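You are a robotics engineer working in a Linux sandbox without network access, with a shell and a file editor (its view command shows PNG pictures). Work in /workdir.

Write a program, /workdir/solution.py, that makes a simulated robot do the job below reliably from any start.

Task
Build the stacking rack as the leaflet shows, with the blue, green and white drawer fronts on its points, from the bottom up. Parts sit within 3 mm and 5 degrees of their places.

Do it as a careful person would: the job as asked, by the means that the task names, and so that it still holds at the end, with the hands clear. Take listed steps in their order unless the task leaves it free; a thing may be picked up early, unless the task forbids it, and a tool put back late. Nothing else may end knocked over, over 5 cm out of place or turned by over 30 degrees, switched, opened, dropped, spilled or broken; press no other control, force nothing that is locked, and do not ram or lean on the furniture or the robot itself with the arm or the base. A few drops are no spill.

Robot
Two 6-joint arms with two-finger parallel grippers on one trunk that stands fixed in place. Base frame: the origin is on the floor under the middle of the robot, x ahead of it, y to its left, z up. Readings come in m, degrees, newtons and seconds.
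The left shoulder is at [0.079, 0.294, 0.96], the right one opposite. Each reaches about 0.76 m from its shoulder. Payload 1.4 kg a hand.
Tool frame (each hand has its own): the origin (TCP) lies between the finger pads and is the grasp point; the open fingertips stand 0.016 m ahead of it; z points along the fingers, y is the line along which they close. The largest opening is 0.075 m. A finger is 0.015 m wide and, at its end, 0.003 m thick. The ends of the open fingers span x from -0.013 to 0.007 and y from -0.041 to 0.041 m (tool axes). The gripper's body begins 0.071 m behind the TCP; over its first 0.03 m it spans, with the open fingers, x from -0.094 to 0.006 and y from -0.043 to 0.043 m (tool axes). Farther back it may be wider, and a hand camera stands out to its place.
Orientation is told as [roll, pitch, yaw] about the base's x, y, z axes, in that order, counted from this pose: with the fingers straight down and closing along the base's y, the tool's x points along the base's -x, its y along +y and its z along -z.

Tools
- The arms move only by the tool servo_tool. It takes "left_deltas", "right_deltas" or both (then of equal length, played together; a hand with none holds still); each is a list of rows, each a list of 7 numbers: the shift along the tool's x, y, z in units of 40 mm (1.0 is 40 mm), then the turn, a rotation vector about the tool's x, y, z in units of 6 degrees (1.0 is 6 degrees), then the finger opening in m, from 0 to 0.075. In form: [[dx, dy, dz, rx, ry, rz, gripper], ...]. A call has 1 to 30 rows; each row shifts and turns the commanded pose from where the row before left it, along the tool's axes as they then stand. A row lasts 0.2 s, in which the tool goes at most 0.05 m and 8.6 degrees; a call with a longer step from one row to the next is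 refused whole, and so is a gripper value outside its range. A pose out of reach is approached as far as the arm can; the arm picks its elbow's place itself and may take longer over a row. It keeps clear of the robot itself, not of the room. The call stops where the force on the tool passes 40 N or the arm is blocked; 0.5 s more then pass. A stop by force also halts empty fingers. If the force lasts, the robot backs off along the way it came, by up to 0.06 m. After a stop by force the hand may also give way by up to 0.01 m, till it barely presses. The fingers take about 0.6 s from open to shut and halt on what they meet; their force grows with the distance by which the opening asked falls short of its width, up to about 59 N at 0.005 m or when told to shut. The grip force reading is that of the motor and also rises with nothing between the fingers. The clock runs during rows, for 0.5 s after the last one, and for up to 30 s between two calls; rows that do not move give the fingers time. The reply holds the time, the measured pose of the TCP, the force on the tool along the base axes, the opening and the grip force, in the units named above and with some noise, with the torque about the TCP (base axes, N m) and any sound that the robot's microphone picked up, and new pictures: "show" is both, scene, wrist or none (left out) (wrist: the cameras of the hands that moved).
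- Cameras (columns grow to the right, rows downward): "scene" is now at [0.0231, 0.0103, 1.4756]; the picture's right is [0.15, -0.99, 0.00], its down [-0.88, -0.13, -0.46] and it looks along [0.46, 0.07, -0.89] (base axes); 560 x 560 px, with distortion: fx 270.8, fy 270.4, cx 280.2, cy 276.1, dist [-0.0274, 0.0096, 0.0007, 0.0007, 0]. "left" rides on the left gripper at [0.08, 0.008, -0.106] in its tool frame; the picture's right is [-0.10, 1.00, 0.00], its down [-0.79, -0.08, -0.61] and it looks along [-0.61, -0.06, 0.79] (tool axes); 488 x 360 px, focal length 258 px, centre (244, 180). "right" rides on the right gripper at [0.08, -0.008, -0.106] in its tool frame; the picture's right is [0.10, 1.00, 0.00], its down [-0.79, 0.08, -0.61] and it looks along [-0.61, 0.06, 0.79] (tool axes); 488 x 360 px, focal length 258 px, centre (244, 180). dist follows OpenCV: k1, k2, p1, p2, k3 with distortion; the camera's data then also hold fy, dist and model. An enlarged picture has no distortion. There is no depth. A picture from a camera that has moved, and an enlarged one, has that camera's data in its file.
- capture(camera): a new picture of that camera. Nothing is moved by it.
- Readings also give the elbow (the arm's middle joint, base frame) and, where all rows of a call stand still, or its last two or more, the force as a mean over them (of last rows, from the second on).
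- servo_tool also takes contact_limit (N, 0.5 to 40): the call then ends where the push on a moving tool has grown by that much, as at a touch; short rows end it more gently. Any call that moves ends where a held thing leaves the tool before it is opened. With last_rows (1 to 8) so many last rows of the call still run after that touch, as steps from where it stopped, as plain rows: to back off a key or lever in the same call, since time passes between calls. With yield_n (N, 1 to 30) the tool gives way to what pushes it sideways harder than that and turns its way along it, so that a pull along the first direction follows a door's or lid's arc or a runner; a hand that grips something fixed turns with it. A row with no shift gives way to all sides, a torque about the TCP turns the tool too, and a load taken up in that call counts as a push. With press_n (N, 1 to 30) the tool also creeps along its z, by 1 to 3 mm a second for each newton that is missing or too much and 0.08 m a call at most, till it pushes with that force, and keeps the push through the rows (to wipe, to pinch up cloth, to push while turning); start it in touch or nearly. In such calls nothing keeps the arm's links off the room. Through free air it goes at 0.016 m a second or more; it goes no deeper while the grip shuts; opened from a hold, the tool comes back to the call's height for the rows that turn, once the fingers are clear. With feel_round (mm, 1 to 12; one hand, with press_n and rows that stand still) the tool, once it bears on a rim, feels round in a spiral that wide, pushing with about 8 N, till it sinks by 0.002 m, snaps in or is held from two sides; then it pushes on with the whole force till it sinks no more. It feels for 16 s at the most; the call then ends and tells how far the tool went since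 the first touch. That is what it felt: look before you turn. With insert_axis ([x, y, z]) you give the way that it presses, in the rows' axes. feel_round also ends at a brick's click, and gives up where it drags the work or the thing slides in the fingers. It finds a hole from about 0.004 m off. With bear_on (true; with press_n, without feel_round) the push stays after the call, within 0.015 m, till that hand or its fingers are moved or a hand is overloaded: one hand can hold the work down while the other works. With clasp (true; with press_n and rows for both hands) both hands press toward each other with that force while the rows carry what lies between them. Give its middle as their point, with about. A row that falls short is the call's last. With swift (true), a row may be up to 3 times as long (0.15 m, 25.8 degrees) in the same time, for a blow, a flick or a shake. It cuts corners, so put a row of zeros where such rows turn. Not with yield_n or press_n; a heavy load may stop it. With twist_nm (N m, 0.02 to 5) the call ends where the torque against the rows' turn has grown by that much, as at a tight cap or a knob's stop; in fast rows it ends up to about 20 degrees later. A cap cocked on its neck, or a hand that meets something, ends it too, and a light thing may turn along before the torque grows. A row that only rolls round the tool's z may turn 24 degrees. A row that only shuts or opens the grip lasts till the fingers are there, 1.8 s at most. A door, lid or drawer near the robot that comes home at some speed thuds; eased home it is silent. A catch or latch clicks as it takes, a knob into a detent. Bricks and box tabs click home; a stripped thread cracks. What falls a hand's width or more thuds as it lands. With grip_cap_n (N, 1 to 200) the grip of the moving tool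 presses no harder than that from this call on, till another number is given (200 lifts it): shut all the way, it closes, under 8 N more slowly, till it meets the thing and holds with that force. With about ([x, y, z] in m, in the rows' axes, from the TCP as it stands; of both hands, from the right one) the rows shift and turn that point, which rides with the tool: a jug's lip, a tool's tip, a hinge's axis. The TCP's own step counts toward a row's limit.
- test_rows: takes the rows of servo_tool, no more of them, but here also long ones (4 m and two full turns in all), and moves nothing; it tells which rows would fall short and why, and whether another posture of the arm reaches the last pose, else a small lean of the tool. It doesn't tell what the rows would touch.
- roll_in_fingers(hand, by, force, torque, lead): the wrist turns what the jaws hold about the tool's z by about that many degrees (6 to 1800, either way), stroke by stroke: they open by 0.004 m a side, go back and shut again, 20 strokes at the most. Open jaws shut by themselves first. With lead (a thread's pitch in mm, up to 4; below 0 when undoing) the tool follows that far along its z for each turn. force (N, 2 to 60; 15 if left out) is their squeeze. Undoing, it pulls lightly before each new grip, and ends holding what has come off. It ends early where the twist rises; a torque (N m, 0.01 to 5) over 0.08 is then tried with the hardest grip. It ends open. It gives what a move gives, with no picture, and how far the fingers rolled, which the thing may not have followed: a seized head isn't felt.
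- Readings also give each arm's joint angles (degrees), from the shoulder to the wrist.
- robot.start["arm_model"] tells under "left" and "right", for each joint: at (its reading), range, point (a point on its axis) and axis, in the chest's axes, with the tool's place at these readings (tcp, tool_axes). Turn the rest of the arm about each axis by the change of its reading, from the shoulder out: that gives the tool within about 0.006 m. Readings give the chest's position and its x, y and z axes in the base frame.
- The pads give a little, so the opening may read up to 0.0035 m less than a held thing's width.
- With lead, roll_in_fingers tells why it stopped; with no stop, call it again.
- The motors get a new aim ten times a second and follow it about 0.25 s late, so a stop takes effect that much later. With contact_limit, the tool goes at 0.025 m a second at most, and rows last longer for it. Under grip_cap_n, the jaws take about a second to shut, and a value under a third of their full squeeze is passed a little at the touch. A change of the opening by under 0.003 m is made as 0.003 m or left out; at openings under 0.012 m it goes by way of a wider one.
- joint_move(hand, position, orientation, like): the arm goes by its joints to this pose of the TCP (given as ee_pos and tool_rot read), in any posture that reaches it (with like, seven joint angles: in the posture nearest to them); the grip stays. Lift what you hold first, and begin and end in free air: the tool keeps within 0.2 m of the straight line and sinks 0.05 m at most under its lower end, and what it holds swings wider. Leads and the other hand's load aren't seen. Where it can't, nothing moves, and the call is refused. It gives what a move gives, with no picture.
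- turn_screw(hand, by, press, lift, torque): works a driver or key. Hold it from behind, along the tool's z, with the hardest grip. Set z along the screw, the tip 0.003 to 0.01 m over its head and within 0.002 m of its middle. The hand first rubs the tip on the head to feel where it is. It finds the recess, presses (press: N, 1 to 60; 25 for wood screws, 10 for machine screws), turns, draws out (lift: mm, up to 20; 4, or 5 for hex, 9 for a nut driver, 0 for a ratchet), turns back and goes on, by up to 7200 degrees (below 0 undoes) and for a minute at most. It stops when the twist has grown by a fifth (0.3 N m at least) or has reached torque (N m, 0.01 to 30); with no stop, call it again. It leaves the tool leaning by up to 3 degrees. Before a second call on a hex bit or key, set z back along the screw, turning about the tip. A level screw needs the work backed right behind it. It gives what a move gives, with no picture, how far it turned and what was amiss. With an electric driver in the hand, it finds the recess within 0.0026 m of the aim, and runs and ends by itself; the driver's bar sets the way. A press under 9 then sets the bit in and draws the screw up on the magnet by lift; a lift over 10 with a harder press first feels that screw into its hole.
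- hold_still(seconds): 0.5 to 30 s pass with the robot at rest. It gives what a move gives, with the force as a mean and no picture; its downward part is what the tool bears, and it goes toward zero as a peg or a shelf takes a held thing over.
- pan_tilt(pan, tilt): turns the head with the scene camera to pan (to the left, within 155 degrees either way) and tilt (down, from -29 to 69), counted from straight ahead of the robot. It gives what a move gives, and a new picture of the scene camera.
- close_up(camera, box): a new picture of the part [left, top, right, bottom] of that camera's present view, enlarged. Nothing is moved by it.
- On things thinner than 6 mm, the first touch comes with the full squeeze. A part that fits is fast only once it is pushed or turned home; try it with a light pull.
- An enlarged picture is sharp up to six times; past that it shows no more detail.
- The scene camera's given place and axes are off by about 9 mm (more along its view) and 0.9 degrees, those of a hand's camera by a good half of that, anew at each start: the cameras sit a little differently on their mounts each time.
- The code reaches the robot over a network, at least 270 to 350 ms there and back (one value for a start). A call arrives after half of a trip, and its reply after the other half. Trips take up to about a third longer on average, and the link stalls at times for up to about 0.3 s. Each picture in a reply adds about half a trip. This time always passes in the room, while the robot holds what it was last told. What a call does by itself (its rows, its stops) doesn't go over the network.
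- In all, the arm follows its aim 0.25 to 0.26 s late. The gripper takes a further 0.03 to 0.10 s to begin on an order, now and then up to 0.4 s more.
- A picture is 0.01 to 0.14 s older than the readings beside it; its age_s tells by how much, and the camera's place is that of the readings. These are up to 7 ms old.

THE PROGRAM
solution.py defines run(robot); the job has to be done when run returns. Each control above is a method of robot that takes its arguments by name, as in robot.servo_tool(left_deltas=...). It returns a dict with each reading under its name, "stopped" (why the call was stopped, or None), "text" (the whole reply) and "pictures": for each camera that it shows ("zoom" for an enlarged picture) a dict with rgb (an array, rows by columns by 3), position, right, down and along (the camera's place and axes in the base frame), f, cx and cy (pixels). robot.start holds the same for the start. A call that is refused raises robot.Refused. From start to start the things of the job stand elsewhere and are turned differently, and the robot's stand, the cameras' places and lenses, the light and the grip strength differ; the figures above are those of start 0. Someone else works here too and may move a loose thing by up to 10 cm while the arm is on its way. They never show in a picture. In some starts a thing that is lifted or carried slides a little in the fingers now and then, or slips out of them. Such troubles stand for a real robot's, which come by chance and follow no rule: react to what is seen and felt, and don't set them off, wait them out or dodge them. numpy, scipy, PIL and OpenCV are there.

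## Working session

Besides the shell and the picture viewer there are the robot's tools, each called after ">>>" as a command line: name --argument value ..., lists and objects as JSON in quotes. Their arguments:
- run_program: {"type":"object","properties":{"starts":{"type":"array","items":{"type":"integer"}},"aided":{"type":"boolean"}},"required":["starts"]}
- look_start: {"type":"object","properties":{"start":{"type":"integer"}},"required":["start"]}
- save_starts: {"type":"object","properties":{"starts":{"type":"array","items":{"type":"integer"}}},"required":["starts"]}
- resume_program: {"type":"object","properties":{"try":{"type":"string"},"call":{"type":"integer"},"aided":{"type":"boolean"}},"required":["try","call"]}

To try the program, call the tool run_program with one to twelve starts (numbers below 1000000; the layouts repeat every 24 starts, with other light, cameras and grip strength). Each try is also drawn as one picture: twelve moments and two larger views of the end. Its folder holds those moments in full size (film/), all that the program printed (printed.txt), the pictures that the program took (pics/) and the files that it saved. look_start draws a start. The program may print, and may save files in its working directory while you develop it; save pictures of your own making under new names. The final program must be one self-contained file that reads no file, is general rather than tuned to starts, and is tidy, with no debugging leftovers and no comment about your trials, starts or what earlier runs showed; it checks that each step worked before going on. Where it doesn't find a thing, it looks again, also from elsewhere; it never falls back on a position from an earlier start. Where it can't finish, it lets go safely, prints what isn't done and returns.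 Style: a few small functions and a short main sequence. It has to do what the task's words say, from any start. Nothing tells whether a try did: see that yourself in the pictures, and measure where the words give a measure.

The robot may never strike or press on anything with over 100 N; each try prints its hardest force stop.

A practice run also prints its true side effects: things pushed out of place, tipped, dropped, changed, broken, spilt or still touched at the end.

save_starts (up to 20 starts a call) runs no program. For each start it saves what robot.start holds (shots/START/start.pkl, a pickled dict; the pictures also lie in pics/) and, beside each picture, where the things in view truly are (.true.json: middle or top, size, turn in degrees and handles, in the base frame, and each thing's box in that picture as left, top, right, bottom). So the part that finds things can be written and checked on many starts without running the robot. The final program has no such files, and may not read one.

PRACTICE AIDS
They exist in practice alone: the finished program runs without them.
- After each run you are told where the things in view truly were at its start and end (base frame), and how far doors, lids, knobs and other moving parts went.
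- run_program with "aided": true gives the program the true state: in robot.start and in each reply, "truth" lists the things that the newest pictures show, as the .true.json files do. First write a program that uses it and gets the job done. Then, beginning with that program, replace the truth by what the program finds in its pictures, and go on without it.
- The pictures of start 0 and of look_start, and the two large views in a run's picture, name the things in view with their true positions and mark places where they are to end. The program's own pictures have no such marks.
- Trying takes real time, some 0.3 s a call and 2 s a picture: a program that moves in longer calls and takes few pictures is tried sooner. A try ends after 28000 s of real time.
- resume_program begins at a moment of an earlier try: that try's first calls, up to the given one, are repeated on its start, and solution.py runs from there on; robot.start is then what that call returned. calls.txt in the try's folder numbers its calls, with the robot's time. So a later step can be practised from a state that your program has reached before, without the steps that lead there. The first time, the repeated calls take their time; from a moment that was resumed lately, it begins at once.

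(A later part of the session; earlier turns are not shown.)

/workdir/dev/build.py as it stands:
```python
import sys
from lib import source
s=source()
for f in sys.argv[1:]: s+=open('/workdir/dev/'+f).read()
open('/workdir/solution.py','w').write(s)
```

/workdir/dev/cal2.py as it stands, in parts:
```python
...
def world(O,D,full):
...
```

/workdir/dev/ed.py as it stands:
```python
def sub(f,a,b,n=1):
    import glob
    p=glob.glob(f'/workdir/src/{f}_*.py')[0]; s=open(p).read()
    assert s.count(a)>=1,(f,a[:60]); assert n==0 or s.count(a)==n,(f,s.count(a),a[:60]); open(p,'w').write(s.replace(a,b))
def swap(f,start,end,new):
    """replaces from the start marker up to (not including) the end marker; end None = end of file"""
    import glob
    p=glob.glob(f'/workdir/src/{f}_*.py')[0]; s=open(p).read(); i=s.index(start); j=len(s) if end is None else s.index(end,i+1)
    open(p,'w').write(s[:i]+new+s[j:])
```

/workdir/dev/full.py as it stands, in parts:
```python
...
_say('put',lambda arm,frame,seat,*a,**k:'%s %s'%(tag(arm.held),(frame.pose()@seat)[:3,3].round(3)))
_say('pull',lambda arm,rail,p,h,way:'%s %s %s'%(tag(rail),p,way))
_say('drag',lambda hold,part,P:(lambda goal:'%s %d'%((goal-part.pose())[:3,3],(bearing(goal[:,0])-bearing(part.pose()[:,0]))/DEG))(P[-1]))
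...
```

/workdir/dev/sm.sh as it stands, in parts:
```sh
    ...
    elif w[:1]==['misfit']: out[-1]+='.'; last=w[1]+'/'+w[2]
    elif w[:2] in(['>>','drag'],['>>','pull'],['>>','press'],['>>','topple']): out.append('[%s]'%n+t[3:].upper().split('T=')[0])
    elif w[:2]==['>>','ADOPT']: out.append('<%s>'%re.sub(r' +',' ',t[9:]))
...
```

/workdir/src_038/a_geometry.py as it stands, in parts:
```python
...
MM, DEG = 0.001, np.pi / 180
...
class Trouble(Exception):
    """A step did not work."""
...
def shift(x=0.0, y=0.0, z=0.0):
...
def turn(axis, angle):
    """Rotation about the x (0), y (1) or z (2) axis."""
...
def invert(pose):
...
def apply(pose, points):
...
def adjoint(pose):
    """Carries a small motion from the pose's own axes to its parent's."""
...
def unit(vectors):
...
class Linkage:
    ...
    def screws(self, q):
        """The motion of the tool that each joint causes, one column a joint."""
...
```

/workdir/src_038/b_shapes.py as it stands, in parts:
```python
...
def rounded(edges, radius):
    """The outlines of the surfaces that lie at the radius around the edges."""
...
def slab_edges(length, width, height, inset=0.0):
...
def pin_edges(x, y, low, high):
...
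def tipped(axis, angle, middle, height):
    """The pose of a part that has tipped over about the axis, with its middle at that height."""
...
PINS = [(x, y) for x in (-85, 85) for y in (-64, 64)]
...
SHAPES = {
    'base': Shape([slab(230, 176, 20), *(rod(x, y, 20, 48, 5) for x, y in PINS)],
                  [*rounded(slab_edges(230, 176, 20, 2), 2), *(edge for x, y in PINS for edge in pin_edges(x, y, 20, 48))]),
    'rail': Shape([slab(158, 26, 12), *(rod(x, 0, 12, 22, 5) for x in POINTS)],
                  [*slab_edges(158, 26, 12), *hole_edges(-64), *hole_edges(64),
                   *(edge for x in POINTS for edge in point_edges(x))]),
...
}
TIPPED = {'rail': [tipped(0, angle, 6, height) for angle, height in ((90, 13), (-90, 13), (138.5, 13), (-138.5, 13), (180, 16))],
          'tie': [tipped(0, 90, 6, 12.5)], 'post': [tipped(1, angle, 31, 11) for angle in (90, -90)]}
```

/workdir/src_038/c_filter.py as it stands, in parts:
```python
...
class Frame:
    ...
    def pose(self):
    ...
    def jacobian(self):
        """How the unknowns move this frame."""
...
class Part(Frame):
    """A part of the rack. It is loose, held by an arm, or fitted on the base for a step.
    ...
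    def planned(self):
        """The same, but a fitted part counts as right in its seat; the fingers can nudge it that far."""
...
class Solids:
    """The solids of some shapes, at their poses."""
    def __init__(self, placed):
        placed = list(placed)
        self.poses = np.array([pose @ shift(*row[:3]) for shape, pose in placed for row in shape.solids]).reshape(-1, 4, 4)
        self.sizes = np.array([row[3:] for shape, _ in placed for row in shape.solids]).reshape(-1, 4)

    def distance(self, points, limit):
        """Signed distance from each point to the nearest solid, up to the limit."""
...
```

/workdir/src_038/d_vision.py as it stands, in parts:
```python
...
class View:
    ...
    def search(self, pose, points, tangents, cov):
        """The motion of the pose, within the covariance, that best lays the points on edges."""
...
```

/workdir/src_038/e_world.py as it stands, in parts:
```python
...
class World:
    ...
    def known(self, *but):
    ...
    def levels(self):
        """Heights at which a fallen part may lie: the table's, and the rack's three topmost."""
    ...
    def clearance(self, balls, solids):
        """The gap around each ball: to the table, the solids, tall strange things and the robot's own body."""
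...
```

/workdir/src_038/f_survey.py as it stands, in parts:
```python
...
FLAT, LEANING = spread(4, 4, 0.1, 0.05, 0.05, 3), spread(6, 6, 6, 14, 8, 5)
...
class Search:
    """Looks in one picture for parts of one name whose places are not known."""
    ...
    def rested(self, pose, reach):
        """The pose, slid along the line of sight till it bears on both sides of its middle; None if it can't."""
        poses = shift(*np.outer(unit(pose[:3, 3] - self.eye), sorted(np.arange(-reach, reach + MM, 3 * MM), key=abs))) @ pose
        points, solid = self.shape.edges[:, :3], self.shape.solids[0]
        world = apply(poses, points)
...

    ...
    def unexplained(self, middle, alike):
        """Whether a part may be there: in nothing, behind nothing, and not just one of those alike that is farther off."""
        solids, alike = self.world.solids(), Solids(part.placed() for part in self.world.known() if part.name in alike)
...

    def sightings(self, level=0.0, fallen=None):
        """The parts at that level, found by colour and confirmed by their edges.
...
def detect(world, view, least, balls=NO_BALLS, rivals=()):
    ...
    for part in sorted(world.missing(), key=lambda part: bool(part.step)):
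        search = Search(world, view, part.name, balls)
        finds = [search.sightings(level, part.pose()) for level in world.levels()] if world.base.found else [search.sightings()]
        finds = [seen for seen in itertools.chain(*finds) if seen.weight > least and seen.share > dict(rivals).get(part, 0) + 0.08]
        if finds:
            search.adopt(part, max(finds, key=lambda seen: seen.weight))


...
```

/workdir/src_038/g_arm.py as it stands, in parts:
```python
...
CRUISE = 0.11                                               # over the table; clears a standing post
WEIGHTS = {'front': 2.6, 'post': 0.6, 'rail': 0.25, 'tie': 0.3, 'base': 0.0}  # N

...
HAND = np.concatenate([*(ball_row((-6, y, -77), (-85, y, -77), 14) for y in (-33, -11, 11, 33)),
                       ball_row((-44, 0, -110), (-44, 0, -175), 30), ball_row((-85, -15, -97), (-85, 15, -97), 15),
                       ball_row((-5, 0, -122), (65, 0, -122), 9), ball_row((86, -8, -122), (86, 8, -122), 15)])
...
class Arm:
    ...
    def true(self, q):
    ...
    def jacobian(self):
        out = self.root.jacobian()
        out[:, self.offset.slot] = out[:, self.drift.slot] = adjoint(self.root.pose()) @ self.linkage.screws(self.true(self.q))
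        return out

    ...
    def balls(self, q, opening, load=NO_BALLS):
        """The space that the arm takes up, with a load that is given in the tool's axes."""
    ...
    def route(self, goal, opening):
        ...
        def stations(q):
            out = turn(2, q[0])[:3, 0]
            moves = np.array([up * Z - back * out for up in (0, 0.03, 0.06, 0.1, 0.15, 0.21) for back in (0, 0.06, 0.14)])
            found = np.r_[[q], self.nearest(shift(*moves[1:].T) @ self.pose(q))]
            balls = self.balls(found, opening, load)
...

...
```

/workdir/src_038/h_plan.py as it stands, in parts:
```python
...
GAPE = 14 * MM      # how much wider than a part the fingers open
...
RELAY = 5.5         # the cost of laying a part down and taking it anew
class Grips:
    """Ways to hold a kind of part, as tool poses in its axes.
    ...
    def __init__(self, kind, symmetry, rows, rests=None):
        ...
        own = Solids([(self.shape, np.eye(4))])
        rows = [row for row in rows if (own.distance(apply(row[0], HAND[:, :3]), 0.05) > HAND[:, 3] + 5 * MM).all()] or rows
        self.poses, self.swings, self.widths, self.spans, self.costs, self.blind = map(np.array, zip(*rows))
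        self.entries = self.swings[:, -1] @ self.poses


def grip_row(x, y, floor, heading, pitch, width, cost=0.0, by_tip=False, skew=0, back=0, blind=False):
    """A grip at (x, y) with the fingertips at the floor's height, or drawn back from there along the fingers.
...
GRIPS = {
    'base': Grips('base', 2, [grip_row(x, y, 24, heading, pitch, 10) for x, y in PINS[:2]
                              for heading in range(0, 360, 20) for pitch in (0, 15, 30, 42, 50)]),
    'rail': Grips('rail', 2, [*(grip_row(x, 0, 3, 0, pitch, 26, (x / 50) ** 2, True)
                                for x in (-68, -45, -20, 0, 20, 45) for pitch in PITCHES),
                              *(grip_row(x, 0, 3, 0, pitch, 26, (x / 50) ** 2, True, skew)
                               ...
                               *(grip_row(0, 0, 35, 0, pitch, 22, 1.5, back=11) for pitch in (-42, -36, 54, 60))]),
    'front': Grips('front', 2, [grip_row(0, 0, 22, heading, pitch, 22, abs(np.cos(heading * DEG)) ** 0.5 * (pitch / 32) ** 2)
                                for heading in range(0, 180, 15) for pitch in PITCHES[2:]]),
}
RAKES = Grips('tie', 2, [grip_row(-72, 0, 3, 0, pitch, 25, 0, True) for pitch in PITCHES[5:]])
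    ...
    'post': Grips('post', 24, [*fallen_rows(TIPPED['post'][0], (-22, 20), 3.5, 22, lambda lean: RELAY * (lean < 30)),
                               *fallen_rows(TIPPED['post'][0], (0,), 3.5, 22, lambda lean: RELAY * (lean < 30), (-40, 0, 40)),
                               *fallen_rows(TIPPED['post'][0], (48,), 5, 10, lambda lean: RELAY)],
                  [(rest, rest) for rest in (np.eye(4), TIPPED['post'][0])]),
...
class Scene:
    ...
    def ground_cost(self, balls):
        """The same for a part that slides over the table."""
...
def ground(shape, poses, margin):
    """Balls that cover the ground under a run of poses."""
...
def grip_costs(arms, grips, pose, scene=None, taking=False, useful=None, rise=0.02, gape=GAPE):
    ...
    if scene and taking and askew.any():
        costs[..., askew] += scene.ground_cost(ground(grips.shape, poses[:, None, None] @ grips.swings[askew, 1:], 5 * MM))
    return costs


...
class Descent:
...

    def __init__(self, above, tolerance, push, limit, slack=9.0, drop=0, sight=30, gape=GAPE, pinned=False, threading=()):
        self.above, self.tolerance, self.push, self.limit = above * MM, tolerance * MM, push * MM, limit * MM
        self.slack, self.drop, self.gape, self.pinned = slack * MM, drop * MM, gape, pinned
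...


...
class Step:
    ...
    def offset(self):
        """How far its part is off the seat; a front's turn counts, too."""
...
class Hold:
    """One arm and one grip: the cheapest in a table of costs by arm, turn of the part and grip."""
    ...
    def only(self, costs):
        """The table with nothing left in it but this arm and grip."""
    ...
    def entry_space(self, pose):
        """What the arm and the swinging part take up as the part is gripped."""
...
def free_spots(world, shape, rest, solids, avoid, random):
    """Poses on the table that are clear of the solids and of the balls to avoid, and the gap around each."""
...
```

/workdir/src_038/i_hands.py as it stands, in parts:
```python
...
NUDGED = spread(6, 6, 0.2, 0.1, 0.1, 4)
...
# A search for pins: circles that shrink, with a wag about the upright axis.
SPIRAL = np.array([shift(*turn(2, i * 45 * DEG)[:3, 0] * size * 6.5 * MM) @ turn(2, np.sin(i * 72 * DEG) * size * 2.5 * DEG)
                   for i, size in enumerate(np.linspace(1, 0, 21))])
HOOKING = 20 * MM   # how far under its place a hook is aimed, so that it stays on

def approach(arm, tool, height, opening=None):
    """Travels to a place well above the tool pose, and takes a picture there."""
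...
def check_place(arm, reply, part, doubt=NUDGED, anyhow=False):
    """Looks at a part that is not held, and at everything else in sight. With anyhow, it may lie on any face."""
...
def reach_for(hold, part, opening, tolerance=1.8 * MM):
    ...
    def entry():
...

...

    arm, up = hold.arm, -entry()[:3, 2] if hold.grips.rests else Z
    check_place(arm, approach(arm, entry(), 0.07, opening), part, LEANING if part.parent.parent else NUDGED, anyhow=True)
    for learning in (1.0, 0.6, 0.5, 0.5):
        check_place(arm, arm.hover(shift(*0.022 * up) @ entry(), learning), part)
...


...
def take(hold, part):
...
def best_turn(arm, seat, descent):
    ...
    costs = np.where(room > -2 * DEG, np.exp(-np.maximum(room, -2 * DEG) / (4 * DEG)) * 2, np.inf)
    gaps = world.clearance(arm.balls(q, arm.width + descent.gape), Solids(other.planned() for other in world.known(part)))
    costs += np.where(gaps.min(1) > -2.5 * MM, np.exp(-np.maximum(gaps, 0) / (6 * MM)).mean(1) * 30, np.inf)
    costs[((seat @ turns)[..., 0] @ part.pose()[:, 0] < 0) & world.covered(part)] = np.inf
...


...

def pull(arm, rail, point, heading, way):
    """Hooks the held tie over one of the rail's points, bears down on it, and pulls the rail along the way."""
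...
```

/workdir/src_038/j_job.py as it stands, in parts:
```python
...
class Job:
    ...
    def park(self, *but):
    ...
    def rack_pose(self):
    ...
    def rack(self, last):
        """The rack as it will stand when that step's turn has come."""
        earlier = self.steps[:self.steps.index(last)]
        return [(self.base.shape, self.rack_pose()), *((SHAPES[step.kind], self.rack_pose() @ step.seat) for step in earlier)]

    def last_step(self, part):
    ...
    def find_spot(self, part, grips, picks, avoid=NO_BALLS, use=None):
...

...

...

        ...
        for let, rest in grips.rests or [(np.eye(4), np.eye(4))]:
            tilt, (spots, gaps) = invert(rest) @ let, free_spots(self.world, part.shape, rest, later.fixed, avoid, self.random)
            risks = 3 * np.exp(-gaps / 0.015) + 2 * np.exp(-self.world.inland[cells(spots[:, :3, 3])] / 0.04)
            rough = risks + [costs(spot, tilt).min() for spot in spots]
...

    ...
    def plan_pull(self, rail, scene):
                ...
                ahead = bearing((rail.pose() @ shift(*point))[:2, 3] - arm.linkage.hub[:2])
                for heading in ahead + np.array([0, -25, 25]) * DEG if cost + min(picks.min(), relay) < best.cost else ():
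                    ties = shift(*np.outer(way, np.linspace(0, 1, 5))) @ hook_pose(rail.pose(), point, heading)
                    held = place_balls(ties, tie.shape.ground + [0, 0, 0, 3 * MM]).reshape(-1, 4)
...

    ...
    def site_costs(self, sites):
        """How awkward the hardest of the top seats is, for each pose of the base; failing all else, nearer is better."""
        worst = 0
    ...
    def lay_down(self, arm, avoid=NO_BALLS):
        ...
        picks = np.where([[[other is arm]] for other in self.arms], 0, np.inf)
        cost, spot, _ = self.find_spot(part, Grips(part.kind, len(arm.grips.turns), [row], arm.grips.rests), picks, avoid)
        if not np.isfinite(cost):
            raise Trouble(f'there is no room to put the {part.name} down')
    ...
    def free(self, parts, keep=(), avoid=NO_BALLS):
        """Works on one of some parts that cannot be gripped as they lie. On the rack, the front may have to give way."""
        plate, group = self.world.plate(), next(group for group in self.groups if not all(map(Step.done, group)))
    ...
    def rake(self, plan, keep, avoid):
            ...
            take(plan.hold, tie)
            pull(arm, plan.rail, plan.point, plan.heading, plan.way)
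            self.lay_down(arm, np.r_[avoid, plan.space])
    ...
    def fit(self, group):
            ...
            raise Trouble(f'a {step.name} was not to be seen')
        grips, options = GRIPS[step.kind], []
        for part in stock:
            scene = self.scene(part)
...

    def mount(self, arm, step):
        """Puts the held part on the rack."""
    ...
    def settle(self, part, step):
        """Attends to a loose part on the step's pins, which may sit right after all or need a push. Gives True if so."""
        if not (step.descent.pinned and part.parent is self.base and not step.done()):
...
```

```bash
cd /workdir/dev; cat > /tmp/e4.py <<'E'
from ed import *
sub('b','''                  [*rounded(slab_edges(230, 176, 20, 2), 2), *(edge for x, y in PINS for edge in pin_edges(x, y, 20, 48))]),''',
'''                  [*rounded(slab_edges(230, 176, 20, 2), 2),
                   *(edge for x, y in PINS for edge in pin_edges(x, y, 20, 48))]),''')
sub('b','''TIPPED = {'rail': [tipped(0, angle, 6, height) for angle, height in ((90, 13), (-90, 13), (138.5, 13), (-138.5, 13), (180, 16))],''',
'''TIPPED = {'rail': [tipped(0, angle, 6, height)
                   for angle, height in ((90, 13), (-90, 13), (138.5, 13), (-138.5, 13), (180, 16))],''')
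sub('c','''        self.poses = np.array([pose @ shift(*row[:3]) for shape, pose in placed for row in shape.solids]).reshape(-1, 4, 4)
        self.sizes = np.array([row[3:] for shape, _ in placed for row in shape.solids]).reshape(-1, 4)
''','''        self.poses = np.array([pose @ shift(*row[:3]) for pose, row in rows]).reshape(-1, 4, 4)
        self.sizes = np.array([row[3:] for _, row in rows]).reshape(-1, 4)
''')
sub('c','''        placed = list(placed)
''','''        rows = [(pose, row) for shape, pose in placed for row in shape.solids]
''')
sub('f','''        poses = shift(*np.outer(unit(pose[:3, 3] - self.eye), sorted(np.arange(-reach, reach + MM, 3 * MM), key=abs))) @ pose
''','''        slides = sorted(np.arange(-reach, reach + MM, 3 * MM), key=abs)
        poses = shift(*np.outer(unit(pose[:3, 3] - self.eye), slides)) @ pose
''')
sub('f','''in nothing, behind nothing, and not just one of those alike that is farther off."""''','''in nothing, behind nothing, and not just one of those alike, farther off."""''')
swap('f','''        search = Search(world, view, part.name, balls)
        finds = [search''','''        if finds:''','''        search, rival = Search(world, view, part.name, balls), dict(rivals).get(part, 0)
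        runs = [search.sightings(level, part.pose()) for level in world.levels()]
        finds = itertools.chain(*runs) if world.base.found else search.sightings()
        finds = [seen for seen in finds if seen.weight > least and seen.share > rival + 0.08]
''')
sub('g','''        out = self.root.jacobian()
        out[:, self.offset.slot] = out[:, self.drift.slot] = adjoint(self.root.pose()) @ self.linkage.screws(self.true(self.q))
''','''        out, screws = self.root.jacobian(), self.linkage.screws(self.true(self.q))
        out[:, self.offset.slot] = out[:, self.drift.slot] = adjoint(self.root.pose()) @ screws
''')
sub('g','''            moves = np.array([up * Z - back * out for up in (0, 0.03, 0.06, 0.1, 0.15, 0.21) for back in (0, 0.06, 0.14)])
''','''            moves = np.array([up * Z - back * out for up, back in DETOURS])
''')
sub('g','''WEIGHTS = {''','''DETOURS = [(up, back) for up in (0, 0.03, 0.06, 0.1, 0.15, 0.21) for back in (0, 0.06, 0.14)]
WEIGHTS = {''')
sub('h','''        rows = [row for row in rows if (own.distance(apply(row[0], HAND[:, :3]), 0.05) > HAND[:, 3] + 5 * MM).all()] or rows
        self.poses, self.swings, self.widths, self.spans, self.costs, self.blind = map(np.array, zip(*rows))
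''','''        clear = [row for row in rows if (own.distance(apply(row[0], HAND[:, :3]), 0.05) > HAND[:, 3] + 5 * MM).all()]
        self.poses, self.swings, self.widths, self.spans, self.costs, self.blind = map(np.array, zip(*clear or rows))
''')
sub('h','''    'front': Grips('front', 2, [grip_row(0, 0, 22, heading, pitch, 22, abs(np.cos(heading * DEG)) ** 0.5 * (pitch / 32) ** 2)
''','''    'front': Grips('front', 2, [grip_row(0, 0, 22, heading, pitch, 22,
                                         abs(np.cos(heading * DEG)) ** 0.5 * (pitch / 32) ** 2)
''')
sub('h','''(0,), 3.5, 22, lambda lean: RELAY * (lean < 30), (-40, 0, 40)),''','''(0,), 3.5, 22, lambda lean: RELAY * (lean < 30),
                                            skews=(-40, 0, 40)),''')
sub('h','''        costs[..., askew] += scene.ground_cost(ground(grips.shape, poses[:, None, None] @ grips.swings[askew, 1:], 5 * MM))
''','''        swung = poses[:, None, None] @ grips.swings[askew, 1:]
        costs[..., askew] += scene.ground_cost(ground(grips.shape, swung, 5 * MM))
''')
sub('h','''sight=30, gape=GAPE, pinned=False, threading=()):''','''sight=30, gape=GAPE,
                 pinned=False, threading=()):''')
sub('i','''SPIRAL = np.array([shift(*turn(2, i * 45 * DEG)[:3, 0] * size * 6.5 * MM) @ turn(2, np.sin(i * 72 * DEG) * size * 2.5 * DEG)
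                   for i, size in enumerate(np.linspace(1, 0, 21))])
''','''SPIRAL = np.array([shift(*turn(2, i * 45 * DEG)[:3, 0] * size * 6.5 * MM)
                   @ turn(2, np.sin(i * 72 * DEG) * size * 2.5 * DEG) for i, size in enumerate(np.linspace(1, 0, 21))])
''')
sub('i','''    check_place(arm, approach(arm, entry(), 0.07, opening), part, LEANING if part.parent.parent else NUDGED, anyhow=True)
''','''    doubt = LEANING if part.parent is arm.world.base else NUDGED
    check_place(arm, approach(arm, entry(), 0.07, opening), part, doubt, anyhow=True)
''')
sub('i','''    gaps = world.clearance(arm.balls(q, arm.width + descent.gape), Solids(other.planned() for other in world.known(part)))
''','''    gaps = world.clearance(arm.balls(q, arm.width + descent.gape), Solids(map(Part.planned, world.known(part))))
''')
sub('j','''        earlier = self.steps[:self.steps.index(last)]
        return [(self.base.shape, self.rack_pose()), *((SHAPES[step.kind], self.rack_pose() @ step.seat) for step in earlier)]
''','''        pose, earlier = self.rack_pose(), self.steps[:self.steps.index(last)]
        return [(self.base.shape, pose), *((SHAPES[step.kind], pose @ step.seat) for step in earlier)]
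''')
sub('j','''            tilt, (spots, gaps) = invert(rest) @ let, free_spots(self.world, part.shape, rest, later.fixed, avoid, self.random)
''','''            tilt = invert(rest) @ let
            spots, gaps = free_spots(self.world, part.shape, rest, later.fixed, avoid, self.random)
''')
sub('j','''                for heading in ahead + np.array([0, -25, 25]) * DEG if cost + min(picks.min(), relay) < best.cost else ():
''','''                promising = cost + min(picks.min(), relay) < best.cost
                for heading in ahead + np.array([0, -25, 25]) * DEG if promising else ():
''')
sub('j','''"""How awkward the hardest of the top seats is, for each pose of the base; failing all else, nearer is better."""''','''"""How awkward the hardest top seat is, for each pose of the base; failing all else, nearer is better."""''')
sub('j','''        cost, spot, _ = self.find_spot(part, Grips(part.kind, len(arm.grips.turns), [row], arm.grips.rests), picks, avoid)
''','''        as_held = Grips(part.kind, len(arm.grips.turns), [row], arm.grips.rests)
        cost, spot, _ = self.find_spot(part, as_held, picks, avoid)
''')
sub('j','''"""Works on one of some parts that cannot be gripped as they lie. On the rack, the front may have to give way."""''','''"""Works on one of some parts that cannot be gripped as they lie. On the rack, the front may have to go."""''')
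sub('j','''"""Attends to a loose part on the step's pins, which may sit right after all or need a push. Gives True if so."""''','''"""Attends to a loose part on the step's pins that sits right after all or needs a push. Gives True if so."""''')
swap('j','''        grips, options = GRIPS[step.kind], []
''','''    def mount(self''','''        return self.fetch(step, stock)

    def option(self, step, part):
        """What it costs to use the part for the step: the cost, the part, its scene, two holds, and the mere pick."""
        grips, scene = GRIPS[step.kind], self.scene(part)
        picks, seats = self.picks(part, scene, grips), self.seat_costs(step, scene)
        if not np.isfinite(seats.min()):
            raise Trouble(f'the seat for a {step.name} is out of reach')
        hold = Hold(self.arms, grips, picks + seats.min(1, keepdims=True))
        pick = (self.picks(part, scene) if part.tipped() else picks).min()
        cost = min(hold.cost, pick + RELAY) - 2 * self.hemmed(part)
        return cost, part, scene, hold, Hold(self.arms, grips, hold.only(seats)), pick

    def fetch(self, step, stock):
        """Brings the handiest part of the stock to the step's seat, or does what has to come before that."""
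        options = [self.option(step, part) for part in stock]
        cost, part, scene, hold, seated, pick = min(options, key=lambda option: option[0])
        if not np.isfinite(cost):
            return self.free(stock)
        if hold.cost > pick + RELAY:
            return self.put_aside(part, use=self.next_use(step))
        seat = shift(z=step.descent.drop) @ self.base.pose() @ step.seat
        space = np.r_[hold.entry_space(part.pose()), seated.space(seat, step.descent.gape),
                      ground(part.shape, seat[None], 0)]
        if self.clear(scene, space, (part,)):
            self.park(hold.arm)
            take(hold, part)
            self.mount(hold.arm, step)

''')
sub('i','def pull(arm, rail','def tow(arm, rail')
sub('j','            pull(arm, plan.rail','            tow(arm, plan.rail')
E
python3 - <<'E'
import sys; sys.path.insert(0,'/workdir/dev'); exec(open('/tmp/e4.py').read())
E
sed -i "s/_say('pull',/_say('tow',/" full.py; sed -i "s/\['>>','pull'\]/['>>','pull'],['>>','tow']/" sm.sh; python3 lint.py; grep -n "parent.parent\|\.attach(" ../src/*.py | cut -c1-160; cat lib.py | head -20
```

```text
lines 2203 over120 []
unused top ['run']
unused methods []
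unused attrs []
long route 28
../src/f_survey.py:168:        part.attach(world.table if seen.on_table else world.base, seen.pose, doubt, upright(seen.pose))
../src/f_survey.py:217:        base.attach(world.table, pose, UNPLACED / 100, pose)
../src/i_hands.py:98:    part.attach(arm, arm.pose() @ sits, spread(2, 0.7, 2, 1, 1.5, 1.5), arm.pose())
../src/i_hands.py:187:    part.attach(frame, frame.pose() @ seat, cov, upright(frame.pose() @ seat))
../src/i_hands.py:212:    part.attach(arm.world.base, part.pose(), LEANING / 4, upright(part.pose()))
../src/i_hands.py:222:    part.attach(part.parent, seat, RAISED, seat)
../src/i_hands.py:244:        part.attach(table, pose, DRAGGED, pose)
../src/i_hands.py:257:    rail.attach(arm.world.table, end, spread(4, 4, 0.1, 0.05, 0.05, 15), upright(end @ shift(*point)))
../src/j_job.py:394:                part.attach(self.base, seat, PINNED, seat)
../src/j_job.py:437:                arm.held.attach(self.world.table, arm.held.pose(), UNPLACED, np.eye(4))
import sys,json,pickle,glob,time,os
sys.path.insert(0,'/workdir/dev')
def source(upto='z'):
    return ''.join(open(f).read() for f in sorted(glob.glob('/workdir/src/*.py')) if os.path.basename(f)[0]<=upto)
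from PIL import Image
def load(png):
    d=json.load(open(png[:-4]+'.json')); import numpy as np
    d={k:(np.array(v) if isinstance(v,list) else v) for k,v in d.items()}
    d['rgb']=np.array(Image.open(png).convert('RGB')); return d
from mont import mont
def overlay(G,world,view,balls=None,scale=2,shares=None):
    import cv2,numpy as np
    im=cv2.resize(view.rgb,None,fx=scale,fy=scale,interpolation=cv2.INTER_CUBIC); S=world.solids()
    for part in world.known():
        P,T=view.outline(part.shape if hasattr(part,'step') else part,part.pose(),S,G['NO_BALLS'] if balls is None else balls)
        if not len(P): continue
        uv,n,_=view.linearise(part.pose(),P,T); m=view.nearest_edges(uv,n,2)
        for u,e in zip(uv,m): cv2.circle(im,tuple(int(x) for x in ((u+.5)*scale-.5)*16),14,(0,255,0) if abs(e)<1 else (255,0,0),-1,cv2.LINE_AA,4)
        if shares and part in shares: cv2.putText(im,'%.2f'%shares[part],tuple(int(x) for x in uv.mean(0)*scale),0,0.45,(0,255,255),1,cv2.LINE_AA)
    return im
```

```bash
cd /workdir/dev; python3 build.py hooks.py full.py vec.py; cp -r ../src ../src_040
```

```text
(no output)
```

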